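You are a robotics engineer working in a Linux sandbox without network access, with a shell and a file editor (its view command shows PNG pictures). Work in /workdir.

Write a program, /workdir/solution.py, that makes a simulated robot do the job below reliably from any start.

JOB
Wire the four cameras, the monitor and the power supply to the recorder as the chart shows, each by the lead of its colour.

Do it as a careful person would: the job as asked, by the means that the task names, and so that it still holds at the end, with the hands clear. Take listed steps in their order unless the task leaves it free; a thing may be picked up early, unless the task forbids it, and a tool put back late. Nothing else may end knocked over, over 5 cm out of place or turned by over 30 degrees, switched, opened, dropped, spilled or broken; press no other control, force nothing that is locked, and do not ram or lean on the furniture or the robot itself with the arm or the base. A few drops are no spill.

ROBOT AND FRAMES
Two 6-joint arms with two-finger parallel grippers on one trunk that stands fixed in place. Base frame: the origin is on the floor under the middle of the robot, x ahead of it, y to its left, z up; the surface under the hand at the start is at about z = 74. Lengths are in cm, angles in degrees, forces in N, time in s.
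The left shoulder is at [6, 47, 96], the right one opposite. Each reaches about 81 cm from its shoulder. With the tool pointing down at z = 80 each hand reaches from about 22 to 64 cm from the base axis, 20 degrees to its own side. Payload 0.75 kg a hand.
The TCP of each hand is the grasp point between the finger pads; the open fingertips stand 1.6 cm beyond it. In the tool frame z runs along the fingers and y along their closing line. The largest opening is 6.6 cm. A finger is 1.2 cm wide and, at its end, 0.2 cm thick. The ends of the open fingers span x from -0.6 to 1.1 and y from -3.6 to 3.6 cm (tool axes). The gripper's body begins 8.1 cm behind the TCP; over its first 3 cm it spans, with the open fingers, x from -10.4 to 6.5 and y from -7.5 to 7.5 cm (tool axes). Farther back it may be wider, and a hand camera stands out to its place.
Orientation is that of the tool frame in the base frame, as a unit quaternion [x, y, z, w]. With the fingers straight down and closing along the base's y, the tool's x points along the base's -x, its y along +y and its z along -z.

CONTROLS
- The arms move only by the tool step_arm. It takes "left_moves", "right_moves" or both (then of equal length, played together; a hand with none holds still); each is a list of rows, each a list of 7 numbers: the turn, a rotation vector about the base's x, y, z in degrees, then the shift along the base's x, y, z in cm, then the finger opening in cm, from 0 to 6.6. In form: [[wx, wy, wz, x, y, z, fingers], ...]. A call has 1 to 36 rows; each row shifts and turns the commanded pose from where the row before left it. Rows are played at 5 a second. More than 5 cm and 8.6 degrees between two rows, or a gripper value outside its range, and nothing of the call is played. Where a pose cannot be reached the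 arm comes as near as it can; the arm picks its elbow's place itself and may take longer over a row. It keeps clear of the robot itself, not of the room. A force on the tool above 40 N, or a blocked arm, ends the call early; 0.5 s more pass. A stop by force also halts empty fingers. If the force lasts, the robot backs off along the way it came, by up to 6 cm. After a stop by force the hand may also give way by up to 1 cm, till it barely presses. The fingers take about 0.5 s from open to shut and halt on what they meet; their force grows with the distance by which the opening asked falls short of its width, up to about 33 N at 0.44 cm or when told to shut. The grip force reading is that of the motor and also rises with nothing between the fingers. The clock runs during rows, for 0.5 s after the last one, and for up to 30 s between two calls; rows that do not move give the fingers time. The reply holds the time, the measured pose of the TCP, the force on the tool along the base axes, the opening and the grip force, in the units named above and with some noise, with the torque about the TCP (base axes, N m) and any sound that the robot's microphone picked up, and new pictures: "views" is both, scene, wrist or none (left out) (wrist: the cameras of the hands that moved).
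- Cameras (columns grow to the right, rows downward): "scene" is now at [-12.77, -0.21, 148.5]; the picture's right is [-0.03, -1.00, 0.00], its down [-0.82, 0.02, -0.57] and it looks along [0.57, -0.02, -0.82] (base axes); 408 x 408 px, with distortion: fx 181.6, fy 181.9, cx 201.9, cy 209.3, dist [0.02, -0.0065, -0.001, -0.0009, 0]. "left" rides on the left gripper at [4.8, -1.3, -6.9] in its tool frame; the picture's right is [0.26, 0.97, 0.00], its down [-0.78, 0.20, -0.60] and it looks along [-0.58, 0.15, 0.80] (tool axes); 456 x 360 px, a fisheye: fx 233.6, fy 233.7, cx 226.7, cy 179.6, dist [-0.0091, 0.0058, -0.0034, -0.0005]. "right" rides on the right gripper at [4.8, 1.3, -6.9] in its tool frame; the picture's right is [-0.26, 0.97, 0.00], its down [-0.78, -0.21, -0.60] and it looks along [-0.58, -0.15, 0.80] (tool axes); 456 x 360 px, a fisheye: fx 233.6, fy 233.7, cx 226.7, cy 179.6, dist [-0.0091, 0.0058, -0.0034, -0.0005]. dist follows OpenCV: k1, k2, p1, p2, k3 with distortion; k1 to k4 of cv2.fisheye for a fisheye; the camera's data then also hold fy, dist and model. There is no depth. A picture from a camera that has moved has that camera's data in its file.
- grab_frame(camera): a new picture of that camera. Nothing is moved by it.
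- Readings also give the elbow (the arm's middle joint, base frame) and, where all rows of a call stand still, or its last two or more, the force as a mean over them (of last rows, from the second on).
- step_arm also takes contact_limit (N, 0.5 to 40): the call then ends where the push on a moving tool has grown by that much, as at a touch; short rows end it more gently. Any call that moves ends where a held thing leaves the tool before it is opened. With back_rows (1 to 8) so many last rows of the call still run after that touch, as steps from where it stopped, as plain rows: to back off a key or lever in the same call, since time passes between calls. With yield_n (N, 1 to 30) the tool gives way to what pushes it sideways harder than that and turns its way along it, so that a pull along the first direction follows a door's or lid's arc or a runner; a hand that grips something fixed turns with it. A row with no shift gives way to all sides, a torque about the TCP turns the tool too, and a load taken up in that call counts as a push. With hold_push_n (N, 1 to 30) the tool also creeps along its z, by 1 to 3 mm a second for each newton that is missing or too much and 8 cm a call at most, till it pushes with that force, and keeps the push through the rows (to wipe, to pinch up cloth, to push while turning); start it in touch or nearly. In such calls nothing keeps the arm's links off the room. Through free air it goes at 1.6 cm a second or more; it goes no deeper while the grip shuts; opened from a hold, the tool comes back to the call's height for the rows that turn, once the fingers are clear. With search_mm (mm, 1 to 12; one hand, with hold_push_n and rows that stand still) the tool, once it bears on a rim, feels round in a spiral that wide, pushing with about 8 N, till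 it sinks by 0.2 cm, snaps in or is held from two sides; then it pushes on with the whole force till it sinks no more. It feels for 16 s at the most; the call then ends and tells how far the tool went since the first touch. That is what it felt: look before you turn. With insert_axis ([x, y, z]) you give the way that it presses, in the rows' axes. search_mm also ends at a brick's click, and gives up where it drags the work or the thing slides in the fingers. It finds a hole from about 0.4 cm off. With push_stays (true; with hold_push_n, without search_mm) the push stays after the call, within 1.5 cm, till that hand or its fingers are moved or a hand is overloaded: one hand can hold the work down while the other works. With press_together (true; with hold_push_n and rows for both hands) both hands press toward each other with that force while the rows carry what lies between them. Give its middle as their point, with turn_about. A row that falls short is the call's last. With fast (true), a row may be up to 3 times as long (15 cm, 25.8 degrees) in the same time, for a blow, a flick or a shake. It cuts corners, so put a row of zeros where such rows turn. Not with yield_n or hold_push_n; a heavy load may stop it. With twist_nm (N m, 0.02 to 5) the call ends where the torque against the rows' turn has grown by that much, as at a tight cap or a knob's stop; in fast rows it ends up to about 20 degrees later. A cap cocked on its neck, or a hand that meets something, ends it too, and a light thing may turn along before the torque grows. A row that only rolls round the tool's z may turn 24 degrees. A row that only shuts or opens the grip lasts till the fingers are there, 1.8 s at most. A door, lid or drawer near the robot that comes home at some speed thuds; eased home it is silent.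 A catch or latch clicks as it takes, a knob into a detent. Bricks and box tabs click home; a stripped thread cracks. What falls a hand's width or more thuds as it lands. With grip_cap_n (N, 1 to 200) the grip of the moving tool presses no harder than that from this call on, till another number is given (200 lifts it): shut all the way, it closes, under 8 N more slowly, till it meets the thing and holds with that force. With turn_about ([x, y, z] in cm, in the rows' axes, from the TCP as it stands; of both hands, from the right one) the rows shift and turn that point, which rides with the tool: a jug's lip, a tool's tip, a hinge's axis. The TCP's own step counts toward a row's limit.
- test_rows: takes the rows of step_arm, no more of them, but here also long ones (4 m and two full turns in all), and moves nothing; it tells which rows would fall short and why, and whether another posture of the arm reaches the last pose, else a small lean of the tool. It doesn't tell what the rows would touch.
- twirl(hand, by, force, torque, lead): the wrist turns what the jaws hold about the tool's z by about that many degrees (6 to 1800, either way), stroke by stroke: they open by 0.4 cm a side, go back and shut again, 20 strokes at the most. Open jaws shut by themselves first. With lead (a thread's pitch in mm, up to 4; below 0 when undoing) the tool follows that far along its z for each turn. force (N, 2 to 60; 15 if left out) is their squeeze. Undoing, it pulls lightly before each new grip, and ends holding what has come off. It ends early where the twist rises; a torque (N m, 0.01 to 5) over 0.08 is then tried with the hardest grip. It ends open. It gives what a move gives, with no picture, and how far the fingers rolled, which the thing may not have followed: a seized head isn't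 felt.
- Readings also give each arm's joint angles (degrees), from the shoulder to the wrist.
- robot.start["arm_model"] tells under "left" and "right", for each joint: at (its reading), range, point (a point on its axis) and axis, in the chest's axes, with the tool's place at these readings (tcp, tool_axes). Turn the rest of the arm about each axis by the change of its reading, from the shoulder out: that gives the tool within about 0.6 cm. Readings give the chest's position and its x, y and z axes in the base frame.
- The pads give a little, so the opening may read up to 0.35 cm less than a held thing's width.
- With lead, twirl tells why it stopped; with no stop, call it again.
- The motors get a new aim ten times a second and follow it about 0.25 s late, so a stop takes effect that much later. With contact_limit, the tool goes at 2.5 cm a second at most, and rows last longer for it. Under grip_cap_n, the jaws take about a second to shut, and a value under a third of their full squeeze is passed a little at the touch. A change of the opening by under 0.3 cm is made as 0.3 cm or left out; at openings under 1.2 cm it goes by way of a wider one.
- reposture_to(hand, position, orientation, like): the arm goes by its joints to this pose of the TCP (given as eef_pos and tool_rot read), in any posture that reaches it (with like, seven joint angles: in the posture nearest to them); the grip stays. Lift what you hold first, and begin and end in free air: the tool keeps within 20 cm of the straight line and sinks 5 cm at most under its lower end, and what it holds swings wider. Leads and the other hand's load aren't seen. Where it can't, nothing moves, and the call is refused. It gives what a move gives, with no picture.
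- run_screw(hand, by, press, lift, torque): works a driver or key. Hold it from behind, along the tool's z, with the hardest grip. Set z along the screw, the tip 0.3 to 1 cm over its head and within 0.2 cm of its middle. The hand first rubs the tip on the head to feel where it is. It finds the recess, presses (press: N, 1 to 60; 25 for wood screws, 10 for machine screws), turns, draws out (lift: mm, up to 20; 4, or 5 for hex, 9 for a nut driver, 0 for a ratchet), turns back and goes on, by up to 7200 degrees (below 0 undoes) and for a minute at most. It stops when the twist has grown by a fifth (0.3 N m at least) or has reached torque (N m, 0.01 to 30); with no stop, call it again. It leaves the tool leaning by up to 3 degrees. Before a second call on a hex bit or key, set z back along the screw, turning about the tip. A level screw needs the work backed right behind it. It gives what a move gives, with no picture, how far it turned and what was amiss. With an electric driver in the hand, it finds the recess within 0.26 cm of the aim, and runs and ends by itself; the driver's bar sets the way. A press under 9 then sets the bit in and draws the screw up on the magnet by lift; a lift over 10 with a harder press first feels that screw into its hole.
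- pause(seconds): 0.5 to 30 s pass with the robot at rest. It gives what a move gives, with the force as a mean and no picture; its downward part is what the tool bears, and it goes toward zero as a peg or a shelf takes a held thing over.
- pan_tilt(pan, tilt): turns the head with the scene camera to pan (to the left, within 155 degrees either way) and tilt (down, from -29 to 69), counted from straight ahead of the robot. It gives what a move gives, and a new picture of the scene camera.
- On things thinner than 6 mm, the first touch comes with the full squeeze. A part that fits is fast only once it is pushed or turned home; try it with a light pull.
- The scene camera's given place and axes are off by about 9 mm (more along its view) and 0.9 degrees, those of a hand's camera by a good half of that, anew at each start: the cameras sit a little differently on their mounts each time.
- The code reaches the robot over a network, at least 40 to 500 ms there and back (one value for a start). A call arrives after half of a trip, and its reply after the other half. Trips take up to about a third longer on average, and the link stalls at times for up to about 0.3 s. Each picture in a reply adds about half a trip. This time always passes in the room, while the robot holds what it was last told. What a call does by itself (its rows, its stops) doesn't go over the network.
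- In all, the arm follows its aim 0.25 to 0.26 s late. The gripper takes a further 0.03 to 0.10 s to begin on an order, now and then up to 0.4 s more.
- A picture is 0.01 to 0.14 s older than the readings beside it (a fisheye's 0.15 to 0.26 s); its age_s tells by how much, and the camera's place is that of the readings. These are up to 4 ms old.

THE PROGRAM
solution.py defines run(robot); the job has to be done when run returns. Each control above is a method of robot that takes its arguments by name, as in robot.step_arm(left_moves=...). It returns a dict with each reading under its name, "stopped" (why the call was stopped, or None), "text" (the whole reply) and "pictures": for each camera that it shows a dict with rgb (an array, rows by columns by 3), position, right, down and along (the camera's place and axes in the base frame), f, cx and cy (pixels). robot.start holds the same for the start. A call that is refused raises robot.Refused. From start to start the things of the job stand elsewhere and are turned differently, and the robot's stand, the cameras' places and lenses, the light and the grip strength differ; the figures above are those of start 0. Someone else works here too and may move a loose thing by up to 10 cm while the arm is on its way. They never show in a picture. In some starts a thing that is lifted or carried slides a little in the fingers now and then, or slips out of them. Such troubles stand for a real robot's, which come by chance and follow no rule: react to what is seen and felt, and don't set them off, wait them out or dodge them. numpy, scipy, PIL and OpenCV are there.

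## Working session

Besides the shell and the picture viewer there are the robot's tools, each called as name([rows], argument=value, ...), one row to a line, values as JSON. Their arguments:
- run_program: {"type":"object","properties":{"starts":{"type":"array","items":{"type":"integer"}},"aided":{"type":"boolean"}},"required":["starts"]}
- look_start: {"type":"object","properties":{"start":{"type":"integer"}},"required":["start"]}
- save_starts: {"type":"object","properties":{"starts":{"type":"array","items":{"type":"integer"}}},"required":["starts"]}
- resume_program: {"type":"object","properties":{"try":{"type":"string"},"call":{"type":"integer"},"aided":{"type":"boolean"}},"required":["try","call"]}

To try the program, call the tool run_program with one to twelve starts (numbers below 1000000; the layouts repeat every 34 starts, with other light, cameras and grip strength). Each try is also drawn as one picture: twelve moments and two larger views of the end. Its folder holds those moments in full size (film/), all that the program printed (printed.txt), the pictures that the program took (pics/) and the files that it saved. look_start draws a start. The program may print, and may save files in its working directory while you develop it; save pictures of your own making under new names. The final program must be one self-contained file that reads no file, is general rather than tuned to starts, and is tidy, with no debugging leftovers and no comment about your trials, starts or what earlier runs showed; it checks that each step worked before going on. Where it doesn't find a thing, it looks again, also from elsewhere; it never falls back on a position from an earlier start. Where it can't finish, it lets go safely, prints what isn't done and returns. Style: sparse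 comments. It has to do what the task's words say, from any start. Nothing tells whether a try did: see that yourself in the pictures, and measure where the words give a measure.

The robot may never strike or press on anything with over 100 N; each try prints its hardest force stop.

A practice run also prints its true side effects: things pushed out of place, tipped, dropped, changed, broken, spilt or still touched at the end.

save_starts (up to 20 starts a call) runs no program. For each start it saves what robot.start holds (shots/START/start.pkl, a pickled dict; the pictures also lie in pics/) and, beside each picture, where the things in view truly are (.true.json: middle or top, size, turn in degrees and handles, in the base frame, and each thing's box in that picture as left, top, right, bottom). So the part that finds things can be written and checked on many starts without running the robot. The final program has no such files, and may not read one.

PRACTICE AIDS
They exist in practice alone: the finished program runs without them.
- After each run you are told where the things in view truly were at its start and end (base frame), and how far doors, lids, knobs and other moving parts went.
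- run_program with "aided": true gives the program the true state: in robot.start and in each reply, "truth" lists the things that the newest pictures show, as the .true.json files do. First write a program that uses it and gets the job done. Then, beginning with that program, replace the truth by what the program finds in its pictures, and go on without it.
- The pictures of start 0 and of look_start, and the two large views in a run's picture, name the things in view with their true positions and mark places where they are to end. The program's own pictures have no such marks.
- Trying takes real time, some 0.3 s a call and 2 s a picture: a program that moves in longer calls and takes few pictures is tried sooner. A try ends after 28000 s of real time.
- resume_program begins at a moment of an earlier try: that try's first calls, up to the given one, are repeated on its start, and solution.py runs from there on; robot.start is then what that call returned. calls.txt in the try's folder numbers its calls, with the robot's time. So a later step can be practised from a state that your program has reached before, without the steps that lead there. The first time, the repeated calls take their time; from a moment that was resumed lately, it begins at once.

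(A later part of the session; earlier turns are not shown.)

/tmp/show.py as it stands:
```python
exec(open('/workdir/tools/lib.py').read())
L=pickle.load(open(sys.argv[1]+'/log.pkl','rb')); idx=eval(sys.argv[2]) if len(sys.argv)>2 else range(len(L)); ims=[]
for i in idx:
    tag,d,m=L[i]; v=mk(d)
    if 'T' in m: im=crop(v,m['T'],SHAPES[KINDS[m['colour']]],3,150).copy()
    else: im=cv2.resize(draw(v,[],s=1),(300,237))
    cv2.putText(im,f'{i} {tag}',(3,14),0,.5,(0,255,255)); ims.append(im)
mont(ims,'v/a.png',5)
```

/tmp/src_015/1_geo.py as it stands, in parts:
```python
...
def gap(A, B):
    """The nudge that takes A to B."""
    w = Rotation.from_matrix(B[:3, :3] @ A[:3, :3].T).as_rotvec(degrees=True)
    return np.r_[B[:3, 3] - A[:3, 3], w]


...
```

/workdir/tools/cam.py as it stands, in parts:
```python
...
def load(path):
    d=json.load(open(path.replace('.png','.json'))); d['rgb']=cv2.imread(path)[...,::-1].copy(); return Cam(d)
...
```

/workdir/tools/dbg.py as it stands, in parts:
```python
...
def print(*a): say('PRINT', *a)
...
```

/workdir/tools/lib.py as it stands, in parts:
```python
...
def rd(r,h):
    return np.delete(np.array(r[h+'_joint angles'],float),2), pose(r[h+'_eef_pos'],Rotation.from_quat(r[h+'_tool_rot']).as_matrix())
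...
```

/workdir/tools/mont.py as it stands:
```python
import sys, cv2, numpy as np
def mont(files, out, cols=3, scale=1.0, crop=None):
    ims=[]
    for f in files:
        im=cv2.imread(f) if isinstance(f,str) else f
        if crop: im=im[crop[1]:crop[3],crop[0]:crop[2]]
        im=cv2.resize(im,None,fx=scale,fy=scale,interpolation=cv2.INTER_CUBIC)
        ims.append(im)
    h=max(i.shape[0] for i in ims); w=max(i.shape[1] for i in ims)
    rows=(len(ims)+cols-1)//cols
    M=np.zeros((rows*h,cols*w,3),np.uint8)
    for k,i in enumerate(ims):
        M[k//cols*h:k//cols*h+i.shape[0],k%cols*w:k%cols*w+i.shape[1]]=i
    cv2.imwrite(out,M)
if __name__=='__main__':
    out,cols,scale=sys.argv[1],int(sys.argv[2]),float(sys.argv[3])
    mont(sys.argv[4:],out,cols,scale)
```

```bash
cd /workdir && cat src/7_job.py tools/dbg.py tools/tr.sh tools/show.py
```

```text
# ---------------------------------------------------------------- the job

WIRING = {'green': ('CAM B', 'CH 1'), 'red': ('CAM A', 'CH 2'), 'blue': ('CAM D', 'CH 3'), 'yellow': ('CAM C', 'CH 4'),
          'black': ('supply', '48 V'), 'white': ('monitor', 'VIDEO')}
STIFFNESS = np.array([2.8, 2.8, 3.2, .7, .8, .7])
FRICTION = np.array([.25, 2, 1.2, .12, .28, .08])
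PUSHES = (14, 20, 26, 31, 36, 42)
TIME_LIMIT = 3000


class Held:
    """A plug in a hand; H is its pose in the tool's frame."""

    def __init__(self, arm, colour, G):
        self.arm, self.colour, self.shape, self.width = arm, colour, SHAPES[KINDS[colour]], arm.width
        H = inv(arm.tool) @ G
        ahead = H[:3, 0] * (1, 0, 1) / norm(H[::2, 0])
        self.H = pose(H[:3, 3] * (1, 0, 1), np.c_[ahead, (0, 1, 0), np.cross(ahead, (0, 1, 0))])

    @property
    def pose(self):
        return self.arm.tool @ self.H

    @property
    def gone(self):
        return self.arm.width < self.width - .35

    @property
    def axis(self):
        return self.arm.rig.calibration.parts(self.arm.name)[0][:3, 0]

    def check(self):
        if self.gone:
            raise Trouble('the %s plug slipped out' % self.colour)

    def carry(self, *targets, **options):
        self.arm.move(*(T @ inv(self.H) for T in targets), **options)
        self.check()

    def refit(self):
        """Looks how the plug sits in the fingers now."""
        view, P = self.arm.look(), self.pose
        others = [P @ facing((x, 0, z), rise=rise) for rise in (0, 14, -14, 28, -28) for x, z in ((0, 0), (.6, 0), (-.6, 0), (0, -.5))]
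        seen = best_sighting(view, self.colour, [P] + others, (.22, .1, .2, 2.5, 5, 2))
        if not seen.plausible:
            raise Trouble('the %s plug does not show clearly in the fingers' % self.colour)
        self.H = inv(self.arm.tool) @ seen.T

    def fit_for(self, port, seated):
        """Whether it is held well enough to be pushed home."""
        x, _, z = mapped(inv(self.H), (.4, 0, 1.53))
        T = home_pose(port) @ inv(self.H)
        return -1.2 < x < .8 and z < .2 and clearance(T, self.width + 1, seated) > .05 and self.arm.strain(T) < 4.5

    def depth(self, port):
        return self.pose[0, 3] - port_pose(port)[0, 3]

    def press(self, force):
        """One short, firm push along the ports' axis. The joints are soft, so their give is added to the aim."""
        arm, axis = self.arm, self.axis
        T, J = arm.chain.forward(arm.q, True)
        lever = T[:3, :3] @ self.H[:3, 3] / 100
        torques = J[:3].T @ (force * axis) * 1.8 / np.pi + J[3:].T @ np.cross(lever, force * axis)
        ahead = np.linalg.solve(J, np.r_[axis, 0, 0, 0])
        give = (torques + FRICTION * np.clip(2 * ahead, -1, 1)) / STIFFNESS
        route = [arm.q + .3 * ahead + share * give for share in (.5, 1, 1, 1, .5, 0, 0, 0)]
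        arm.play(arm.rows(route, 0))

    def push_home(self, port):
        """Feels for the hole and pushes harder and harder until the plug snaps in."""
        rig = self.arm.rig
        snaps = rig.snaps
        self.arm.play([[0] * 7] * 3, hold_push_n=3, search_mm=4, insert_axis=self.axis.tolist())
        for force in PUSHES:
            if rig.snaps > snaps or self.gone or not .1 < self.depth(port) < self.shape.tip[0] + .4:
                break
            self.press(force)
        return rig.snaps > snaps


class Job:
    def __init__(self, rig, wiring):
        self.rig, self.wiring, self.planner = rig, wiring, Planner(rig.arms, wiring)
        self.seated, self.plans = self.planner.seated, self.planner.plans
        self.active, self.view, self.on_side = None, None, False
        self.doubtful, self.expected = set(), {}

    def use(self, arm):
        """Only one hand is over the table at a time."""
        if self.active not in (None, arm):
            self.rig.park(self.active)
        self.active = arm

    def look_from(self, places, grip=6.6):
        """A view from the easiest of the (cost, arm, pose) places."""
        _, arm, T = min(places, key=lambda p: p[0] + p[1].strain(p[2]) + 1.5 * (p[1] is not self.active))
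        self.use(arm)
        arm.go(shifted(arm.tool, (0, 0, max(0, 9 - arm.tool[2, 3]))), T, grip=grip, within=2, rest=2)
        self.view = arm.look()
        return self.view

    # ---- finding plugs

    def survey(self, x, y):
        """Looks down on the table near x, y and brings the plans up to date."""
        x, y = np.clip(x - 3, -20, -10), np.clip(y, -26, 26)
        view = self.look_from([(shift / 5, arm, hand_pose((x, y + arm.side * shift, 17), 0, -10))
                               for arm in self.rig.arms for shift in (0, 5, 10, 15)])
        plans, seen = plan_view(view)
        for colour, plan in self.plans.items():
            plan[seen] = plans[colour][seen]
        return view, plans

    def fitness(self, colour, port, G):
        """Above zero for a plug that is the lead's right end for the port."""
        if self.planner.anchors(colour):
            return norm(G[:3, 3] - self.planner.anchors(colour)[0]) - 5
        return np.sign(PORTS[port][1]) * (G[1, 3] + 10 * G[1, 0])

    def find(self, colour, port):
        """The loose plug for the port, freshly seen, or None."""
        side, fitness = np.sign(PORTS[port][1]), lambda G: self.fitness(colour, port, G)
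        known = [G[:2, 3] for G in sorted(boot_candidates(self.plans[colour], colour), key=fitness) if fitness(G) > 0]
        x, y = self.expected.pop(colour, known[-1] if known else (-14, 20 * side))
        side = np.sign(y) or 1
        for place in ((x, y), (-24 - x, y - 9 * side), (-7, 26 * side), (-14, -18 * side), (-17, 0)):
            view, plans = self.survey(*place)
            found = [G for G in loose_plugs(view, colour, plans[colour]) if fitness(G) > 0]
            if found:
                return max(found, key=fitness)

    def inspect(self, colour, port):
        """The pose of the plug that is in the port, or None."""
        home, y = home_pose(port), PORTS[port][1]
        for shift, x, z in ((None, 0, 0), (0, -6, 8), (2.5, -4, 9), (-2.5, -8, 7)):
            if shift is not None:
                self.look_from([(abs(pitch - 22) / 20, arm, hand_pose((x, y + shift, z), 0, pitch))
                                for arm in self.rig.arms for pitch in (10, 22, 34)])
            elif self.view is None or norm(self.view.T[:3, 3] - home[:3, 3]) > 19:
                continue
            seen = best_sighting(self.view, colour, [home, shifted(home, (-.6, 0, 0))], (.22, .08, .08, 1.5, 2, 2))
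            if seen.plausible and seen.match > .65 and (shift is not None or self.is_home(seen.T, port)):
                return seen.T

    def is_home(self, G, port):
        return G is not None and home_pose(port)[0, 3] - G[0, 3] < .35

    # ---- handling

    def take(self, grasp, G, correct):
        """Comes down on G in steps, correcting it from each look, and shuts the fingers."""
        arm, via = grasp.arm, [shifted(grasp.tool(G), (0, 0, 9))]
        self.use(arm)
        self.view = None
        for height in (5, 1.8):
            arm.go(*via, shifted(grasp.tool(G), (0, 0, height)), grip=max(grasp.opening, grasp.width + 1.6), rest=2, within=.6)
            G, via = correct(arm.look(), G), []
            if clearance(grasp.tool(G), grasp.opening, self.seated) < -.1:
                raise Trouble('there is no room for the fingers')
        if arm.grip - grasp.opening > .35:
            arm.set_grip(grasp.opening)
        arm.go(grasp.tool(G), stride=.6, within=.17, tries=2)
        arm.set_grip(0)
        return G

    def spot_plug(self, colour, view, G):
        seen = loose_sighting(view, colour, G)
        near = [seen.T] if seen.score > .6 else loose_plugs(view, colour, plan_view(view)[0][colour])
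        near = [T for T in near if norm(T[:2, 3] - G[:2, 3]) < 3 and T[:3, 0] @ G[:3, 0] > .8]
        if not near:
            raise Trouble('the %s plug is not where it seemed to be' % colour)
        return near[0]

    def spot_cord(self, colour, view, C):
        plan = plan_view(view)[0][colour] * (norm(GRID - C[:3, 3], axis=2) < 5)
        near = [(along_sight(view, P[:3, 3], .3), angles(P)[0]) for P in cord_points(plan, .5)]
        p, yaw = min(near, key=lambda n: norm(n[0] - C[:3, 3]), default=(np.full(3, np.inf), 0))
        if norm(p - C[:3, 3]) > 2:
            raise Trouble('the %s lead is not where it seemed to be' % colour)
        return facing(p, angles(C)[0] + wrap(yaw - angles(C)[0], 180))

    def pick(self, colour, G, grasp):
        _, width, height = SHAPES[KINDS[colour]].boot
        G = self.take(grasp, G, lambda view, G: self.spot_plug(colour, view, G))
        if abs(grasp.arm.width - width) > .14:
            self.on_side = abs(grasp.arm.width - height) < .08
            raise Trouble('the grip on the %s plug is %.2f cm wide' % (colour, grasp.arm.width))
        return Held(grasp.arm, colour, G)

    def let_go(self, arm, opening):
        arm.set_grip(opening)
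        T = arm.tool
        arm.go(shifted(T, (0, 0, 2.5)), shifted(T, (-2 * (T[0, 3] > -6), 0, max(3, 9 - T[2, 3]))), within=2, stride=2)

    def shift(self, colour, G, port):
        """Takes the lead behind its plug and lays the plug down flat in a free place. Without G it pulls the cord's end in."""
        seen, planner = G is not None, self.planner
        if not seen:
            G = max(cord_points(self.plans[colour]), key=lambda C: self.fitness(colour, port, pose(C[:3, 3])), default=None)
            if G is None:
                raise Trouble('the %s lead is not in sight' % colour)
        roll = rolled(G, colour) * seen
        if self.on_side and abs(roll) < 50:
            roll = np.copysign(90, roll)
        hold = planner.cord_hold(colour, G, roll, seen)
        if hold is None:
            raise Trouble('no hand can get at the %s lead' % colour)
        grasp, C = hold
        arm, near = grasp.arm, seen and norm(C[:2, 3] - G[:2, 3]) < 7
        lean = np.clip(grasp.lean - roll * (C is G), -36, 36)
        moved = lambda S, C: pose((*(S @ inv(levelled(G)) @ C)[:2, 3], min(C[2, 3], .57)), (S @ inv(levelled(G)) @ C)[:3, :3])
        planner.failed.append(grasp.kind)
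        planner.failed_places.append(C[:2, 3])
        spots = planner.free_spots(colour, G, port, 0 if abs(roll) > 30 else 4 if near else 8, near)
        spot = next((S for S in spots if grasp.effort(moved(S, C), self.seated, lean) < 3), None)
        if spot is None:
            raise Trouble('there is no free place for the %s plug' % colour)
        target = grasp.tool(moved(spot, C), lean)
        self.take(grasp, C, lambda view, P: (self.spot_plug if C is G else self.spot_cord)(colour, view, P))
        if not .25 < arm.width < .9:
            raise Trouble('the grip on the %s lead is %.2f cm wide' % (colour, arm.width))
        planner.failed.pop()
        self.plans[colour][:], self.expected[colour], self.on_side = 0, spot[:2, 3], False
        way = (target - arm.tool)[:3, 3] * (1, 1, 0)
        way *= min(1, 2 / (norm(way) + 1e-6))
        arm.move(shifted(arm.tool, way + (0, 0, .6)), shifted(arm.tool, way + (0, 0, 3)), shifted(target, (0, 0, 3)), stride=1.5)
        arm.move(shifted(target, (0, 0, .4)), stride=1.5)
        self.let_go(arm, 2.2)

    def lift(self, held):
        """A pose above the plug, a little towards its cord and clear of the devices."""
        T = held.pose @ pose((-1, 0, 0))
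        if T[0, 3] > -4 and T[2, 3] > 2.8:
            return shifted(T, (-3, 0, 0))
        return pose((min(T[0, 3], max(T[0, 3] - 2, -6)), T[1, 3], 6.5), T[:3, :3])

    def lay(self, held, G, port):
        """Puts a plug down in a free place near G."""
        arm = held.arm
        reached = lambda S: arm.strain(S @ inv(held.H)) < 5 and clearance(S @ inv(held.H), 3, self.seated) > 0
        spot = next(filter(reached, self.planner.free_spots(held.colour, G, port, 0)), None)
        if spot is not None:
            self.expected[held.colour] = spot[:2, 3]
            held.carry(shifted(port_pose(port, 5.5), (0, 0, 3)), shifted(spot, (0, 0, 5)), stride=2)
            tips = mapped(spot @ inv(held.H), finger_points(held.width))[:, 2].min()
            held.carry(shifted(spot, (0, 0, .3 - min(tips, 0))), stride=2)
        self.let_go(arm, held.width + 1.5)

    def plug_in(self, held, port):
        held.carry(self.lift(held), shifted(port_pose(port, 5.5), (0, 0, 3)), port_pose(port, 3), stride=2, rest=2)
        for _ in range(4):
            held.refit()
            if not held.fit_for(port, self.seated):
                raise Trouble('the %s plug sits badly in the fingers' % held.colour)
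            if norm(gap(held.pose, port_pose(port, 3))[1:] * (1, 1, .1, .1, .1)) > .9:
                held.carry(port_pose(port, 2), stride=1)
            held.carry(port_pose(port, .8), stride=.7, rest=2)
            held.refit()
            self.doubtful.add(port)
            held.carry(port_pose(port, .25), stride=.3)
            if held.push_home(port):
                self.doubtful.remove(port)
                self.seated.add(port)
                return self.let_go(held.arm, held.width + 1.1)
            held.carry(shifted(held.pose, (-4, 0, 0)), stride=1)
            self.doubtful.remove(port)
            held.carry(port_pose(port, 5), stride=1.5)
            held.carry(port_pose(port, 3), stride=1, rest=2)
        raise Trouble('the %s plug does not go into %s' % (held.colour, port))

    def expect_other_end(self, colour, G, port):
        """Notes where the lead's other end will be once this one is in its port."""
        others = [P[:2, 3] for P in boot_candidates(self.plans[colour], colour) if norm(P[:2, 3] - G[:2, 3]) > 15]
        other = others[0] if others else (G @ pose((-CORD_LENGTH, 0, 0)))[:2, 3]
        way = other - port_pose(port, 4)[:2, 3]
        self.expected[colour] = other - way * max(0, 1 - (CORD_LENGTH - 2) / norm(way))

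    def advance(self, colour, port, misses):
        """Takes one plug to the port, or at least to a better place."""
        G = None
        if port in self.doubtful:
            G = self.inspect(colour, port)
            if self.is_home(G, port):
                return self.seated.add(port)
            if G is None:
                self.doubtful.remove(port)
        stuck = G is not None
        G = G if stuck else self.find(colour, port)
        easy = G is not None and not self.on_side and misses < 2
        grasp = self.planner.direct(colour, G, port, 9 + 20 * stuck) if easy or stuck else None
        if grasp is None:
            return self.shift(colour, G, port)
        self.planner.failed.append(grasp.kind)
        held = self.pick(colour, G, grasp)
        self.expect_other_end(colour, G, port)
        self.plans[colour][:] = 0
        try:
            self.plug_in(held, port)
        except Trouble:
            self.expected[colour] = held.pose[:2, 3]
            if not held.gone and port not in self.seated:
                self.lay(held, facing((-14, PORTS[port][1] / 2, .57), np.copysign(80, -PORTS[port][1])) if stuck else G, port)
            raise

    def recover(self):
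        """Opens a hand that is down on the table or at a port, and lifts it."""
        arm = self.active
        try:
            if arm.grip == 0 or arm.tool[2, 3] < 8:
                self.let_go(arm, max(arm.width + 1, 2.4) if arm.grip == 0 else arm.grip)
        except Trouble as trouble:
            print(trouble)

    def connect(self, colour, port):
        self.planner.failed, self.planner.failed_places, self.on_side, misses = [], [], False, 0
        for _ in range(8):
            if port in self.seated or self.rig.time > TIME_LIMIT:
                return
            try:
                self.advance(colour, port, misses)
                misses = 0
            except Trouble as trouble:
                print('%s: %s' % (port, trouble))
                misses = (misses + 1) % 4
                self.recover()

    def check_all(self):
        """Looks at every plug that should be home and takes those that are not off the list."""
        colours = {port: colour for colour, ports in self.wiring.items() for port in ports}
        for port in sorted(self.seated, key=lambda port: -self.active.side * PORTS[port][1]):
            if not self.is_home(self.inspect(colours[port], port), port):
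                self.seated.remove(port)
                self.doubtful.add(port)

    def run(self):
        for arm in self.rig.arms[::-1]:
            self.rig.park(arm)
        for arm in self.rig.arms:
            self.use(arm)
            self.rig.calibrate(arm)
            self.survey(-12, 20 * arm.side)
        nearness = lambda colour: max((C[0, 3] for C in cord_points(self.plans[colour])), default=-30)
        order = sorted(self.wiring, key=nearness, reverse=True)
        for _ in range(3):
            for colour in order:
                for port in self.wiring[colour]:
                    self.connect(colour, port)
            self.check_all()
            if len(self.seated) == len(PORTS):
                break


def run(robot):
    job = None
    try:
        job = Job(Rig(robot), WIRING)
        job.run()
    except Trouble as trouble:
        print('stopped:', trouble)
    if job and job.active:
        job.recover()
        try:
            job.rig.park(job.active, 6.6)
        except Trouble as trouble:
            print(trouble)
    missing = [port for port in PORTS if not job or port not in job.seated]
    print('not connected: ' + ', '.join(missing) if missing else 'all twelve plugs are home')


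import pickle, time, traceback
np.set_printoptions(precision=2, suppress=True, linewidth=190)
LOG = []; CALLS = []; TXT = []; SPY = None
def say(*a): TXT.append('%3d %4.0f ' % (SPY.n, SPY.t) + ' '.join(str(x) for x in a))
class Spy:
    def __init__(s, robot): s.r = robot; s.start = robot.start; s.Refused = robot.Refused; s.n = 0; s.t = 0; s.last = robot.start; s.truth = robot.start.get('truth'); CALLS.append(('start', {}, robot.start))
    def __getattr__(s, name):
        def call(**kw):
            rep = getattr(s.r, name)(**kw); s.n += 1; s.last = rep; s.t = rep.get('t', s.t)
            CALLS.append((name, kw, {k: v for k, v in rep.items() if k != 'pictures'}))
            t = [l for l in rep['text'].split('\n') if l.startswith(('heard', 'the right tool', 'the left tool'))]
            if rep.get('stopped') or t: say('   .', ' | '.join(t), (rep.get('stopped') or '')[:110])
            if rep.get('truth'): s.truth = rep['truth']
            return rep
        return call
def f6(T): return np.r_[T[:3, 3], angles(T)]
def fmt(x):
    if isinstance(x, np.ndarray) and x.shape == (4, 4): return '[%.2f %.2f %.2f | %.0f %.0f %.0f]' % tuple(f6(x))
    if isinstance(x, Grasp): return '<%s p%d l%d f%d s%.1f o%.1f>' % (x.arm.name, x.pitch, x.lean, x.flip, x.slide, x.opening)
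    if isinstance(x, set) or callable(x): return ''
    if isinstance(x, Held): return 'held %.2f' % x.width
    if isinstance(x, (tuple, list)): return '(' + ' '.join(map(fmt, x)) + ')'
    if isinstance(x, np.ndarray) and x.size > 8: return '..'
    if isinstance(x, float): return '%.2f' % x
    if isinstance(x, Arm): return x.name
    return str(x)
def trace(cls, name, after=None):
    f = getattr(cls, name)
    def g(s, *a, **k):
        try: r = f(s, *a, **k)
        except Trouble as e:
            if not getattr(e, 'said', 0): say('!!', name, fmt(a), e); e.said = 1
            raise
        say(name, fmt(a), '->', after(s, r, *a) if after else fmt(r)); return r
    setattr(cls, name, g)
_look = Arm.look
def look(s, view=None):
    v = _look(s, view); d = {k: x for k, x in v.__dict__.items() if k != 'tints'}; d['rgb'] = d['rgb'].astype(np.uint8); d['clear'] = d['clear'].astype(np.uint8); d['table'] = s.table
    v.no = len(LOG); LOG.append(dict(view=d, n=SPY.n, hand=s.name, fits=[], q=s.q, read=s.read, width=s.width, mount=s.mount, truth=SPY.truth, bench=s.rig.calibration.parts('left')[0]))
    say('  view', v.no, s.name, fmt(s.tool @ DOWN), 'edges', v.edges, 'bias', s.bias); return v
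Arm.look = look
_best = best_sighting
def best_sighting(view, colour, guesses, sd):
    s = _best(view, colour, guesses, sd); LOG[view.no]['fits'].append((colour, guesses[0], sd, s.T, s.score))
    tr = ''
    c = [t for t in (SPY.truth or []) if colour in t['name'] and 'plug' in t['name']]
    if c:
        B = inv(LOG[-1]['bench']); t = min(c, key=lambda t: norm(mapped(B, t['centre']) - s.T[:3, 3])); tr = 'true %s %d %d' % (mapped(B, t['centre']).round(1), wrap(t['yaw'] + 90), t['tilt'] - 90)
    say('    fit v%d' % view.no, colour, fmt(s.T), 'score %.2f (m %.2f f %.2f s %.2f sh %.2f sur %.0f)' % (s.score, s.match, s.filled, s.spilt, s.shown, s.surprise), tr)
    return s
for _n in ('find', 'pick', 'lay', 'plug_in', 'shift', 'inspect'): trace(Job, _n)
trace(Job, 'take', lambda s, r, g, *a: '%s width %.2f tool %s' % (fmt(r), g.arm.width, fmt(g.arm.tool @ inv(g.tool(r)) @ levelled(r))))
for _n in ('direct', 'cord_hold'): trace(Planner, _n)
trace(Held, 'fit_for', lambda s, r, *a: '%s tip %s rel %s' % (r, mapped(inv(s.H), (.4, 0, 1.53)), angles(inv(s.H) @ DOWN).round()))
TIME_LIMIT = 1250
trace(Job, 'survey', lambda s, r, *a: '')
trace(Held, 'press', lambda s, r, *a: 'x %.2f F %s q %s' % (s.pose[0, 3] + s.shape.reach, s.arm.force, s.arm.q.round()))
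_depth = Held.depth
def depth(s, port):
    d = _depth(s, port); say('depth %.2f' % d, 'tip', (mapped(s.pose, (s.shape.reach, 0, 0)) - (0, PORTS[port][1], PORT_Z))[1:]); return d
Held.depth = depth
_print = print
def print(*a): say('PRINT', *a)
_job = Job.__init__
def jobinit(s, *a, **k):
    global JOB; JOB = s; _job(s, *a, **k)
Job.__init__ = jobinit
_run = run
def run(robot):
    global SPY; SPY = Spy(robot); t0 = time.process_time()
    try: _run(SPY)
    except Exception: say(traceback.format_exc()); _print(traceback.format_exc()[-400:])
    finally:
        _print('seated', len(JOB.seated), 'missing', sorted(set(PORTS) - set(JOB.seated)), 'troubles', sum('!!' in l for l in TXT), 'shifts', sum(' shift (' in l for l in TXT), 'cpu %.0f' % (time.process_time() - t0))
        pickle.dump(LOG, open('log.pkl', 'wb')); pickle.dump(CALLS, open('calls.pkl', 'wb')); open('trace.txt', 'w').write('\n'.join(TXT) + '\n')
#!/bin/sh
# compact trace: tr.sh RUN [from call] [to call] [width]
awk -v a=${2:-0} -v b=${3:-9999} '$1+0>=a && $1+0<=b && $1+0>0' runs/$1/trace.txt | grep -v -E 'PRINT|  view |went since' | sed -E 's/ -?0 -?0\]/]/g; s/ 0\.57 \|/|/g; s/the commanded pose is now.*//; s/ q \[.*//; s/stopped in row//; s/the force on the tool/F/; s/ +/ /g; s/score //; s/ sh 1.00//; s/\(\w+ \[[^]]*\] ([^)]*)\) ->/(\1) ->/' | cut -c1-${4:-160}
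# show.py RUN "view numbers" [scale: whole pictures]
exec(open('/workdir/tools/lib.py').read())
ims=[]; full=len(sys.argv)>3
for run,idx in zip(sys.argv[1].split(','),sys.argv[2].split(';')):
  L=pickle.load(open('runs/'+run+'/log.pkl','rb'))
  for i in eval(idx):
    e=L[i]; v=mk(e['view'])
    if e['fits'] and not full:
        c,g,sd,T,sc=max(e['fits'],key=lambda f:f[4]); im=crop(v,T,SHAPES[KINDS[c]],3,150,gamma=.55)[::-1,::-1].copy()
    else: im=draw(v,[],s=float(sys.argv[3]) if full else .66,gamma=.8)[::-1,::-1].copy()
    cv2.putText(im,f'{run[9:]} v{i} n{e["n"]}',(3,14),0,.5,(0,255,255)); ims.append(im)
mont(ims,'v/a.png',max(1,int(1500//ims[0].shape[1])))
```

```bash
cd /workdir && ls runs | tail -30; sh tools/tr.sh 019_start6 95 125 200; echo; sh tools/tr.sh 019_start13 62 92 200; cat /tmp/x5.py; cat tools/lib.py
```

```text
006_start31
006_start4
006_start7
007_start0
008_start34
009_start34
010_start34
011_start34
011_start7
012_start34
013_start34
014_start34
015_start13
015_start27
015_start3
016_start13
017_start13
018_start13
019_start0
019_start10
019_start13
019_start20
019_start21
019_start24
019_start3
019_start31
019_start32
019_start4
019_start6
019_start7
 95 221 fit v23 blue [-1.69 -1.65 3.42 | -3 3 5] 0.91 (m 0.82 f 1.00 s 0.00 sur 0) true [-0.9 -1.2 3.8] -4 2
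 97 224 fit v24 blue [-1.78 -1.66 3.52 | -4 1 1] 0.93 (m 0.87 f 1.00 s 0.01 sur 0) true [-0.9 -1.2 3.8] -4 2
100 229 take (<right p20 l0 f0 s0.0 o2.6> [-1.80 -1.64 3.52 | -1 2 1] ) -> [-1.78 -1.66 3.52 | -4 1 1] width 1.27 tool [-1.71 -1.61 3.44 | -4 1 -0]
100 229 pick (<right p20 l0 f0 s0.0 o2.6>) -> held 1.27
102 231 fit v25 blue [-5.39 -1.95 3.85 | 1 -2 -0] 0.97 (m 0.96 f 1.00 s 0.00 sh 0.51 sur 1) true [-4.4 -1.6 4. ] 1 0
102 231 fit_for (CH 3 ) -> True tip [ 0.13 0.01 -0.4 ] rel [-1. 22. 0.]
104 233 fit v26 blue [-3.71 -1.63 3.45 | 1] 1.00 (m 1.00 f 1.00 s 0.00 sh 0.51 sur 0) true [-2.7 -1.1 3.6] 1 1
106 253 depth 0.42 tip [ 0.06 -0.03]
107 254 . 4 (right hand): F passed its limit at 40 N (the readings are from after the
107 254 press (14) -> x 0.45 F [6.3 9.6 1.2]
107 254 depth 0.45 tip [ 0.1 -0.04]
108 256 . 4 (right hand): F passed its limit at 40 N (the readings are from after the
108 256 press (20) -> x 0.45 F [5. 8.1 0.7]
108 256 depth 0.45 tip [ 0.12 -0.02]
109 258 press (26) -> x 0.47 F [-2.3 -3.1 3.1]
109 258 depth 0.47 tip [ 0.12 -0.01]
110 259 . 3 (right hand): F passed its limit at 42 N (the readings are from after the
110 259 press (31) -> x 0.50 F [ 4.9 10.3 1.2]
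110 259 depth 0.50 tip [ 0.13 -0.01]
111 261 . 3 (right hand): F passed its limit at 43 N (the readings are from after the
111 261 press (36) -> x 0.51 F [5.1 9.9 1.7]
111 261 depth 0.51 tip [ 0.14 -0. ]
112 262 . 4 (right hand): F passed its limit at 40 N (the readings are from after the
112 262 press (42) -> x 0.52 F [3.9 6. 1.7]
116 266 fit v27 blue [-5.61 -1.43 4.82 | -1 -2 1] 0.99 (m 1.00 f 1.00 s 0.00 sh 0.51 sur 1) true [-4.6 -1.1 4.9] 0 -1
116 266 fit_for (CH 3 ) -> True tip [-0.03 -0.02 -0.44] rel [-1. 24. 0.]
119 270 fit v28 blue [-3.28 -1.82 3.54 | -0 -2 0] 0.98 (m 0.95 f 1.00 s 0.00 sh 0.48 sur 0) true [-2.2 -1.4 3.6] 0 2
121 289 depth 0.39 tip [ 0.11 -0.02]
122 291 press (14) -> x 0.40 F [-3. -3.7 1.8]
122 291 depth 0.40 tip [ 0.12 -0.03]
123 293 . 4 (right hand): F passed its limit at 40 N (the readings are from after the
123 293 press (20) -> x 0.40 F [0.7 1. 1.3]
123 293 depth 0.40 tip [ 0.12 -0.03]
124 294 . 4 (right hand): F passed its limit at 40 N (the readings are from after the
124 294 press (26) -> x 0.42 F [2.8 5. 1.9]
124 294 depth 0.42 tip [ 0.14 -0.03]
125 296 . 4 (right hand): F passed its limit at 40 N (the readings are from after the
125 296 press (31) -> x 0.43 F [1.1 2.2 1.7]
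125 296 depth 0.43 tip [ 0.15 -0. ]

 62 151 . 5 (left hand): F passed its limit at 40 N (the readings are from after the 
 62 151 press (26) -> x 0.57 F [-4.5 8.2 3.1]
 62 151 depth 0.57 tip [ 0. -0.03]
 63 152 . 4 (left hand): F passed its limit at 40 N (the readings are from after the 
 63 152 press (31) -> x 0.63 F [-5.8 8.8 2.4]
 63 152 depth 0.63 tip [-0.02 0. ]
 64 154 press (36) -> x 0.81 F [-0.2 -3. 1.6]
 64 154 depth 0.81 tip [-0.08 0.13]
 65 155 . 3 (left hand): F passed its limit at 40 N (the readings are from after the 
 65 155 press (42) -> x 1.18 F [-1.2 3.3 3. ]
 66 157 . 4 (left hand): F passed its limit at 46 N (the readings are from after the 
 67 158 . 3 (left hand): F passed its limit at 51 N (the readings are from after the 
 68 159 . 5 (left hand): F passed its limit at 54 N (the readings are from after the 
 69 159 fit v18 yellow [-1.76 -5.33 3.80 | -3 -2 -1] 0.89 (m 0.81 f 1.00 s 0.00 sh 0.48 sur 3) true [-1.5 -5.1 4.2] -3 -2
 69 159 fit_for (CH 4 ) -> True tip [ 0.39 0.04 -0. ] rel [ 1. 40. -0.]
 71 164 fit v19 yellow [-1.82 -5.35 3.78 | -2 -2 -0] 0.86 (m 0.71 f 1.00 s 0.00 sh 0.47 sur 0) true [-1.5 -5.2 4.2] -3 -1
 73 186 depth 0.42 tip [-0.19 0.12]
 74 188 . 3 (left hand): F passed its limit at 40 N (the readings are from after the 
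 74 188 press (14) -> x 0.44 F [-3.3 6.4 3.2]
 74 188 depth 0.44 tip [-0.16 0.1 ]
 75 190 press (20) -> x 0.44 F [-7.2 8.7 5.1]
 75 190 depth 0.44 tip [-0.15 0.07]
 76 192 press (26) -> x 0.47 F [-8.6 8. 6.4]
 76 192 depth 0.47 tip [-0.19 0.04]
 77 193 . 3 (left hand): F passed its limit at 40 N (the readings are from after the 
 77 193 press (31) -> x 0.49 F [-1. -1.8 3.1]
 77 193 depth 0.49 tip [-0.18 0.06]
 78 194 . 4 (left hand): F passed its limit at 40 N (the readings are from after the 
 78 194 press (36) -> x 0.49 F [-1. 1.5 1. ]
 78 194 depth 0.49 tip [-0.17 0.08]
 79 195 . 3 (left hand): F passed its limit at 42 N (the readings are from after the 
 79 195 press (42) -> x 0.71 F [-2.4 4.3 4.5]
 80 197 . 5 (left hand): F passed its limit at 40 N (the readings are from after the 
 83 200 fit v20 yellow [-5.82 -5.26 3.03 | 0 -2 -0] 0.97 (m 0.96 f 1.00 s 0.00 sh 0.55 sur 2) true [-5.5 -5.1 3.3] 0 -1
 83 200 fit_for (CH 4 ) -> True tip [0.2 0.06 0.2 ] rel [ 1. 44. 0.]
 85 202 fit v21 yellow [-3.31 -6.09 4.94 | 0 1 -3] 0.96 (m 0.92 f 1.00 s 0.00 sh 0.55 sur 0) true [-2.9 -5.9 5.3] 0 1
 87 221 depth 0.05 tip [0.02 0.27]
 91 226 fit v22 yellow [-5.83 -5.61 4.02 | -0 -13 -0] 0.95 (m 1.00 f 1.00 s 0.00 sh 0.51 sur 9) true [-5.7 -5.5 4.4] 2 -15
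 91 226 fit_for (CH 4 ) -> False tip [0.08 0. 0.51] rel [ 0. 57. 2.]
 91 226 !! plug_in (held 1.28 CH 4) the yellow plug sits badly in the fingers
K = np.array([2.8, 2.8, 3.2, .7, .8, .7])
def show(tag, r):
    t = [l for l in r['text'].split('\n') if not any(l.startswith(k) for k in ('left_', 'right_', 'chest', 'head', 't:', 'truth', 'right joints', 'stops so'))]
    tr = [(x['centre'], x['yaw'], x['tilt']) for x in r.get('truth') or [] if 'green' in x['name'] and 'plug' in x['name'] and x['centre'][0] > 40]
    print(tag, r['t'], r['right_eef_pos'], r.get('right_mean force', r['right_wrist_force']), r['right_torque'], tr, ' | '.join(t)[:400])
    return r
def wr(r): return np.r_[r.get('right_mean force', r['right_wrist_force']), r['right_torque']]

FR = np.array([.25, 2, 1.2, .12, .28, .08])
def pulse(ch, r, P, adv, n):
    q = np.delete(r['right_joint angles'], 2); T, J = ch.forward(q, True)
    w = np.array([P, 0, 0, 0, -P * .011, 0])
    tau = J[:3].T @ w[:3] * 180 / np.pi / 100 + J[3:].T @ w[3:]
    v = np.linalg.solve(J, [1, 0, 0, 0, 0, 0])
    dq = (tau + FR * np.clip(v * 2, -1, 1)) / K + adv * v
    g = gap(T, ch.forward(q + dq)); print('   cmd', g, dq, v)
    b = gap(ch.forward(q + dq), ch.forward(q + adv * v))
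    return [[*map(float, g[3:] / n), *map(float, g[:3] / n), 0]] * n + [[0.] * 7] * 2 + [[*map(float, b[3:] / n), *map(float, b[:3] / n), 0]] * n
def run(robot):
    Z = [0.] * 7; ch = Chain(S0, 'right'); W0 = wr(robot.start); print(W0)
    r = show('search', robot.step_arm(right_moves=[Z] * 3, hold_push_n=3, search_mm=4, insert_axis=[1, 0, 0], views='wrist'))
    for P in (12, 16, 20, 25, 30, 35):
        r = show('pulse %d' % P, robot.step_arm(right_moves=pulse(ch, r, P, .3, 2) + [Z] * 2, views='wrist'))
        if 'snap' in r['text']: break
    r = show('open', robot.step_arm(right_moves=[[0.] * 6 + [2.4]] * 3, views='wrist'))
import glob, pickle, sys, time
sys.path.insert(0,'/workdir/tools')
for _f in sorted(glob.glob('/workdir/src/[1-8]_*.py')): exec(compile(open(_f).read(),_f,'exec'))
from mont import mont
np.set_printoptions(precision=2,suppress=True,linewidth=190)
def rd(r,h):
    return np.delete(np.array(r[h+'_joint angles'],float),2), pose(r[h+'_eef_pos'],Rotation.from_quat(r[h+'_tool_rot']).as_matrix())
def draw(v,P,ok=None,s=2,im=None,col=(0,255,0),gamma=1,mask=False):
    if im is None:
        a=255*(v.rgb/255)**gamma
        if mask: a=a+(1-v.clear[...,None])*np.array([0,0,60])
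        im=cv2.resize(np.clip(a,0,255).astype(np.uint8)[...,::-1],None,fx=s,fy=s,interpolation=cv2.INTER_CUBIC)
    for i,u in enumerate((v.project(P)+.5)*s-.5 if len(P) else []):
        if abs(u).max()<5000: cv2.circle(im,(int(round(u[0])),int(round(u[1]))),1 if s>1.5 else 0,col if ok is None or ok[i] else (0,0,255),-1)
    return im
def replay(path,calib=None):
    """calibrated views of a log: list of (k,hand,view,toolpose,width,n)"""
    L=pickle.load(open(path,'rb')); s=L[0][1]
    if 'arm_model' not in s: s=calib; L=[('',s)]+L
    C=Calibration(s,find_bench(View(s['pictures']['scene']))); last=dict(s); raw=[]
    for k,(tag,r) in enumerate(L):
        last.update({a:b for a,b in r.items() if a!='pictures'})
        for h in HANDS:
            if h in r.get('pictures',{}): raw.append((k,h,r['pictures'][h],*rd(last,h),last[h+'_grip_width']))
    mounts={}
    for h in HANDS:
        R=[x for x in raw if x[1]==h]; mounts[h]=find_mount([(View(x[2]),x[5]) for x in R if x[5]>3][:5],inv(R[0][4])@View(R[0][2]).stated)
    out=[]
    for rep in (0,1):
        out=[]
        for k,h,pic,q,T,w in raw:
            v=View(pic); mask_fingers(v,mounts[h],w); P,n=C.fit(v,h,q,T,mounts[h]); v.T=P@mounts[h]; out.append((k,h,v,P,w,n))
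    return C,mounts,out
def mk(d): v=View.__new__(View); v.__dict__.update(d); v.rgb=v.rgb.astype(np.float32); v.clear=v.clear.astype(np.float32); return v
def truth(st):
    import json
    return {(t['name'],tuple(t['centre'])):t for c in ('scene','left','right') for t in json.load(open(f'/workdir/shots/{st}/pics/000_{c}.true.json'))['things'] if 'plug' in t['name']}.values()
def crop(v,T,sh,s=4,half=170,ok=None,E=None,gamma=.7):
    if E is None: E=sh.edges(mapped(inv(T),v.T[:3,3]))
    im=np.pad(draw(v,mapped(T,E[:,:3]),ok,s=s,gamma=gamma),((half,half),(half,half),(0,0)))
    x,y=np.clip(v.project(T[:3,3]),0,(455,359))*s; x,y=int(x),int(y); return im[y:y+2*half,x:x+2*half]
```

```bash
cd /workdir && cat > /tmp/c.py <<'E'
import pickle,sys
C=pickle.load(open('runs/%s/calls.pkl'%sys.argv[1],'rb'))
for i in eval(sys.argv[2]):
    n,kw,r=C[i]
    print(i,n,{k:(len(v) if isinstance(v,list) and k.endswith('moves') else v) for k,v in kw.items()})
    print('   '+'\n   '.join(l[:420] for l in r['text'].split('\n') if not l.startswith(('truth','chest','head',sys.argv[3]))))
E
python3 /tmp/c.py 019_start6 'range(105,110)' left
```

```text
105 step_arm {'views': 'none', 'right_moves': 5}
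   t: 235.4
   right_eef_pos: [41.51, -2.91, 78.86]
   right_tool_rot: [0.004, 0.981, 0.019, 0.194]
   right_wrist_force: [-8.3, -12.4, 2.8]
   right_torque: [0.29, -0.08, 0.07]
   right_grip_width: 1.3
   right_grip_force: 32.9
   right_joint angles: [57.2, 46.0, 0.0, 74.5, -24.0, 47.8, 72.2]
   right_elbow: [19.89, -25.4, 112.51]
   right joints allow a turn about the tool's z of: [100.0, -240.0]
   stops so far: 12, the hardest at 52 N
106 step_arm {'views': 'none', 'right_moves': 3, 'hold_push_n': 3, 'search_mm': 4, 'insert_axis': [0.9999391458267681, -0.007773151861292563, 0.007828330177939892]}
   t: 253.0
   right_eef_pos: [42.3, -2.92, 78.78]
   right_tool_rot: [-0.025, 0.982, -0.01, 0.189]
   right_wrist_force: [-9.4, 1.4, 0.4]
   right_mean force: [-10.47, -4.37, 4.29]
   right_torque: [0.21, -0.06, 0.17]
   right_grip_width: 1.3
   right_grip_force: 33.3
   right_joint angles: [56.9, 48.5, 0.0, 69.6, -23.6, 52.6, 66.9]
   right_elbow: [20.38, -24.91, 111.39]
   right joints allow a turn about the tool's z of: [100.0, -240.0]
   the right tool went since the first touch: [0.33, -0.06, -0.05]
   stops so far: 12, the hardest at 52 N
107 step_arm {'views': 'none', 'right_moves': 8}
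   t: 254.3
   right_eef_pos: [42.33, -2.84, 78.76]
   right_tool_rot: [-0.022, 0.982, -0.016, 0.188]
   right_wrist_force: [6.3, 9.6, 1.2]
   right_torque: [0.14, 0.26, -0.02]
   right_grip_width: 1.3
   right_grip_force: 32.8
   right_joint angles: [57.1, 49.1, 0.0, 68.3, -23.6, 54.0, 67.0]
   right_elbow: [20.49, -24.7, 111.11]
   right joints allow a turn about the tool's z of: [100.0, -240.0]
   stops so far: 13, the hardest at 52 N
   stopped in row 4 (right hand): the force on the tool passed its limit at 40 N (the readings are from after the stop); the commanded pose is now the measured one
108 step_arm {'views': 'none', 'right_moves': 8}
   t: 255.8
   right_eef_pos: [42.32, -2.82, 78.75]
   right_tool_rot: [-0.024, 0.981, -0.02, 0.191]
   right_wrist_force: [5.0, 8.1, 0.7]
   right_torque: [0.13, 0.11, -0.03]
   right_grip_width: 1.3
   right_grip_force: 33.0
   right_joint angles: [57.3, 49.3, 0.0, 68.2, -24.3, 54.2, 67.4]
   right_elbow: [20.39, -24.59, 111.09]
   right joints allow a turn about the tool's z of: [100.0, -240.0]
   stops so far: 14, the hardest at 52 N
   stopped in row 4 (right hand): the force on the tool passed its limit at 40 N (the readings are from after the stop); the commanded pose is now the measured one
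109 step_arm {'views': 'none', 'right_moves': 8}
   t: 258.1
   right_eef_pos: [42.33, -2.81, 78.75]
   right_tool_rot: [-0.023, 0.981, -0.021, 0.193]
   right_wrist_force: [-2.3, -3.1, 3.1]
   right_mean force: [-5.86, -5.35, 4.19]
   right_torque: [0.11, -0.23, 0.02]
   right_grip_width: 1.3
   right_grip_force: 32.9
   right_joint angles: [57.3, 49.3, 0.0, 68.1, -24.4, 54.3, 67.6]
   right_elbow: [20.4, -24.59, 111.0]
   right joints allow a turn about the tool's z of: [100.0, -240.0]
   stops so far: 14, the hardest at 52 N
```

```bash
cd /workdir && cat > /tmp/s.py <<'E'
exec(open('tools/lib.py').read())
import re
for run in sorted(glob.glob('runs/01[5-9]_*/calls.pkl')):
    C=pickle.load(open(run,'rb'))
    for i,(n,kw,r) in enumerate(C):
        if 'search_mm' in kw:
            h='left' if 'left_moves' in kw else 'right'
            a,b=rd(C[i-1][2],h)[1],rd(r,h)[1]
            g=gap(a,b); w=a[:3,:3].T@g[3:]
            k=i; out=''
            if 'snap' in str(r.get('heard')): out='S'
            k=i+1
            while k<len(C) and len(C[k][1].get(h+'_moves',[]))in(8,) and not out.endswith('S'):
                out+='S' if 'snap' in str(C[k][2].get('heard')) else 'x' if C[k][2]['stopped'] else '.'; k+=1
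            print(run[5:16],i,h[0],'y%5.1f'%b[1,3],'w%.2f'%r[h+'_grip_width'],'dt%5.1f'%(r['t']-C[i-1][2]['t']),g[:3],'rot tool',w.round(1),out)
E
python3 /tmp/s.py
```

```text
015_start13 46 r y -9.3 w1.29 dt  7.6 [ 0.71  0.03 -0.05] rot tool [ 0.4  1.  -0.8] .xS
015_start13 66 l y  4.3 w1.28 dt 17.4 [ 0.07  0.26 -0.09] rot tool [1.  0.5 3.7] 
015_start13 72 l y  4.1 w1.28 dt  3.6 [ 0.75  0.16 -0.25] rot tool [0.2 0.4 0.8] ..S
015_start13 115 r y-25.6 w1.08 dt 18.7 [0.94 0.04 0.1 ] rot tool [-3.2  1.4  0.9] S
015_start13 167 r y-17.2 w1.29 dt 15.2 [0.95 0.02 0.17] rot tool [-0.3  1.8 -2.1] S
015_start13 186 l y  7.7 w1.28 dt 17.6 [ 0.73 -0.22 -0.66] rot tool [1.6 2.1 1.4] x..xxx
015_start13 198 l y  7.6 w1.28 dt 21.8 [ 2.19  0.17 -0.82] rot tool [ 2.1 -0.7  1.3] ...x..
015_start13 210 l y  6.8 w1.28 dt 18.7 [ 2.18 -0.44 -0.05] rot tool [3.7 3.9 4.5] x....x
015_start13 289 l y 41.2 w1.89 dt 17.6 [ 0.65 -0.26  0.04] rot tool [-0.7  2.1 -1.5] S
015_start13 309 l y 19.0 w1.88 dt 17.3 [ 0.49 -0.05  0.22] rot tool [1.6 0.7 0.6] .xxS
015_start13 335 l y 33.0 w1.28 dt  9.6 [ 1.11 -0.03  0.07] rot tool [-0.1  1.5  0. ] S
015_start13 405 l y 11.0 w1.28 dt  5.3 [ 0.77 -0.09 -0.03] rot tool [-0.9  2.2  0.7] ..S
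015_start27 43 r y-22.7 w1.27 dt 10.1 [ 0.83 -0.07  0.03] rot tool [ 0.4  1.8 -0.8] .xxS
015_start27 77 r y-11.5 w1.27 dt  9.2 [ 0.79 -0.02 -0.04] rot tool [-0.1  0.8 -0.8] ..S
015_start27 115 r y-39.0 w1.08 dt 10.6 [0.94 0.09 0.11] rot tool [ 0.4  2.  -0.5] S
015_start27 150 r y-30.4 w1.27 dt 12.3 [ 0.79 -0.08  0.21] rot tool [ 1.3  3.3 -0.1] S
015_start27 170 r y -7.9 w1.27 dt 17.5 [ 0.14  0.   -0.2 ] rot tool [-0.6  1.7 -2.8] 
015_start27 176 r y -8.2 w1.27 dt 16.8 [ 0.12 -0.2   0.26] rot tool [-0.3  1.4 -0.9] 
015_start27 182 r y -8.0 w1.27 dt 14.5 [0.82 0.04 0.11] rot tool [ 0.1  1.7 -1.4] .xxS
015_start27 206 l y 17.8 w1.27 dt 14.2 [ 1.11 -0.08  0.23] rot tool [ 0.1  0.7 -0.3] .S
015_start27 243 r y -4.2 w1.30 dt 17.4 [ 0.16 -0.21 -0.17] rot tool [-0.9  2.3 -2.6] 
015_start27 249 r y -4.7 w1.27 dt 16.8 [ 0.11 -0.2   0.17] rot tool [-1.7  1.6 -2.1] 
015_start27 255 r y -4.4 w1.27 dt  6.2 [0.56 0.23 0.01] rot tool [-0.8  0.1 -0.9] ..S
015_start27 275 l y 26.1 w1.89 dt 17.4 [ 0.68 -0.21  0.38] rot tool [-1.8  3.2 -1. ] xS
015_start27 297 l y  3.3 w1.89 dt 13.7 [0.74 0.25 0.16] rot tool [1.1 3.3 2.2] .S
015_start27 317 l y 10.2 w1.27 dt 10.5 [1.17 0.06 0.04] rot tool [-1.2  1.1  0.8] S
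015_start27 335 r y -0.9 w1.30 dt 17.5 [ 1.03 -0.11  0.13] rot tool [-1.5  1.1 -2.3] x.xxx
019_start13 31 r y -8.9 w1.28 dt 17.6 [0.34 0.29 0.28] rot tool [ 0.4  2.8 -2.6] 
019_start13 40 r y -9.2 w1.28 dt 17.6 [1.29 0.13 0.22] rot tool [-2.   1.  -1.8] S
019_start13 59 l y  4.3 w1.28 dt 18.0 [0.73 0.35 0.02] rot tool [2.  1.3 3. ] ..xx.x
019_start13 73 l y  4.0 w1.29 dt 18.0 [ 0.07 -0.37 -0.17] rot tool [-3.   1.8  2.9] x..xxx
019_start13 87 l y  4.3 w1.28 dt 17.3 [0.39 0.35 0.03] rot tool [1.1 1.3 2. ] 
019_start13 111 l y  4.0 w1.29 dt 17.6 [ 0.85 -0.07 -0.05] rot tool [0.9 0.8 1.2] xxxS
019_start24 31 r y-39.2 w1.09 dt 17.9 [ 0.47 -0.04  0.46] rot tool [-0.4  1.5 -1.6] xxxS
019_start24 53 r y-15.7 w1.09 dt 17.8 [0.38 0.12 0.06] rot tool [-2.   1.  -1.8] 
019_start24 62 r y-15.5 w1.09 dt 17.8 [ 0.47  0.21 -0.07] rot tool [-2.   1.3 -2.4] x
019_start3/ 29 r y-12.8 w1.29 dt  7.8 [1.01 0.11 0.1 ] rot tool [ 0.3  1.4 -0.2] .S
019_start4/ 30 r y-39.4 w1.07 dt 16.9 [0.53 0.27 0.43] rot tool [0.7 3.  0.3] 
019_start4/ 38 r y-39.4 w1.07 dt 17.0 [0.54 0.26 0.3 ] rot tool [0.1 2.  0.6] 
019_start4/ 46 r y-39.0 w1.07 dt 12.2 [0.4  0.06 0.88] rot tool [2.7 2.  1.8] 
019_start4/ 55 r y-39.7 w1.07 dt 17.7 [ 0.41 -0.05  0.57] rot tool [-0.4  2.2 -2.6] 
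019_start4/ 78 r y-39.8 w1.07 dt 13.7 [0.32 0.09 0.14] rot tool [0.5 1.6 0.3] 
019_start4/ 86 r y-38.9 w1.07 dt 15.4 [0.55 0.13 0.69] rot tool [-1.6  1.9 -0.9] 
019_start6/ 32 r y-25.1 w1.27 dt 10.5 [0.71 0.17 0.13] rot tool [0.3 0.8 0.2] ..S
019_start6/ 54 r y -3.0 w1.27 dt 17.5 [ 0.84 -0.03  0.04] rot tool [ 0.1  1.3 -2.2] x..x.x
019_start6/ 81 r y -3.2 w1.30 dt 17.7 [ 0.19 -0.22  0.28] rot tool [ 1.7  2.4 -5.6] x..xxx
019_start6/ 106 r y -2.9 w1.30 dt 17.6 [ 0.79 -0.01 -0.08] rot tool [ 2.6  0.6 -3.9] xx.xx
019_start6/ 121 r y -2.9 w1.27 dt 17.4 [0.56 0.08 0.09] rot tool [-0.5  0.8 -1.3] .xxxxS
```

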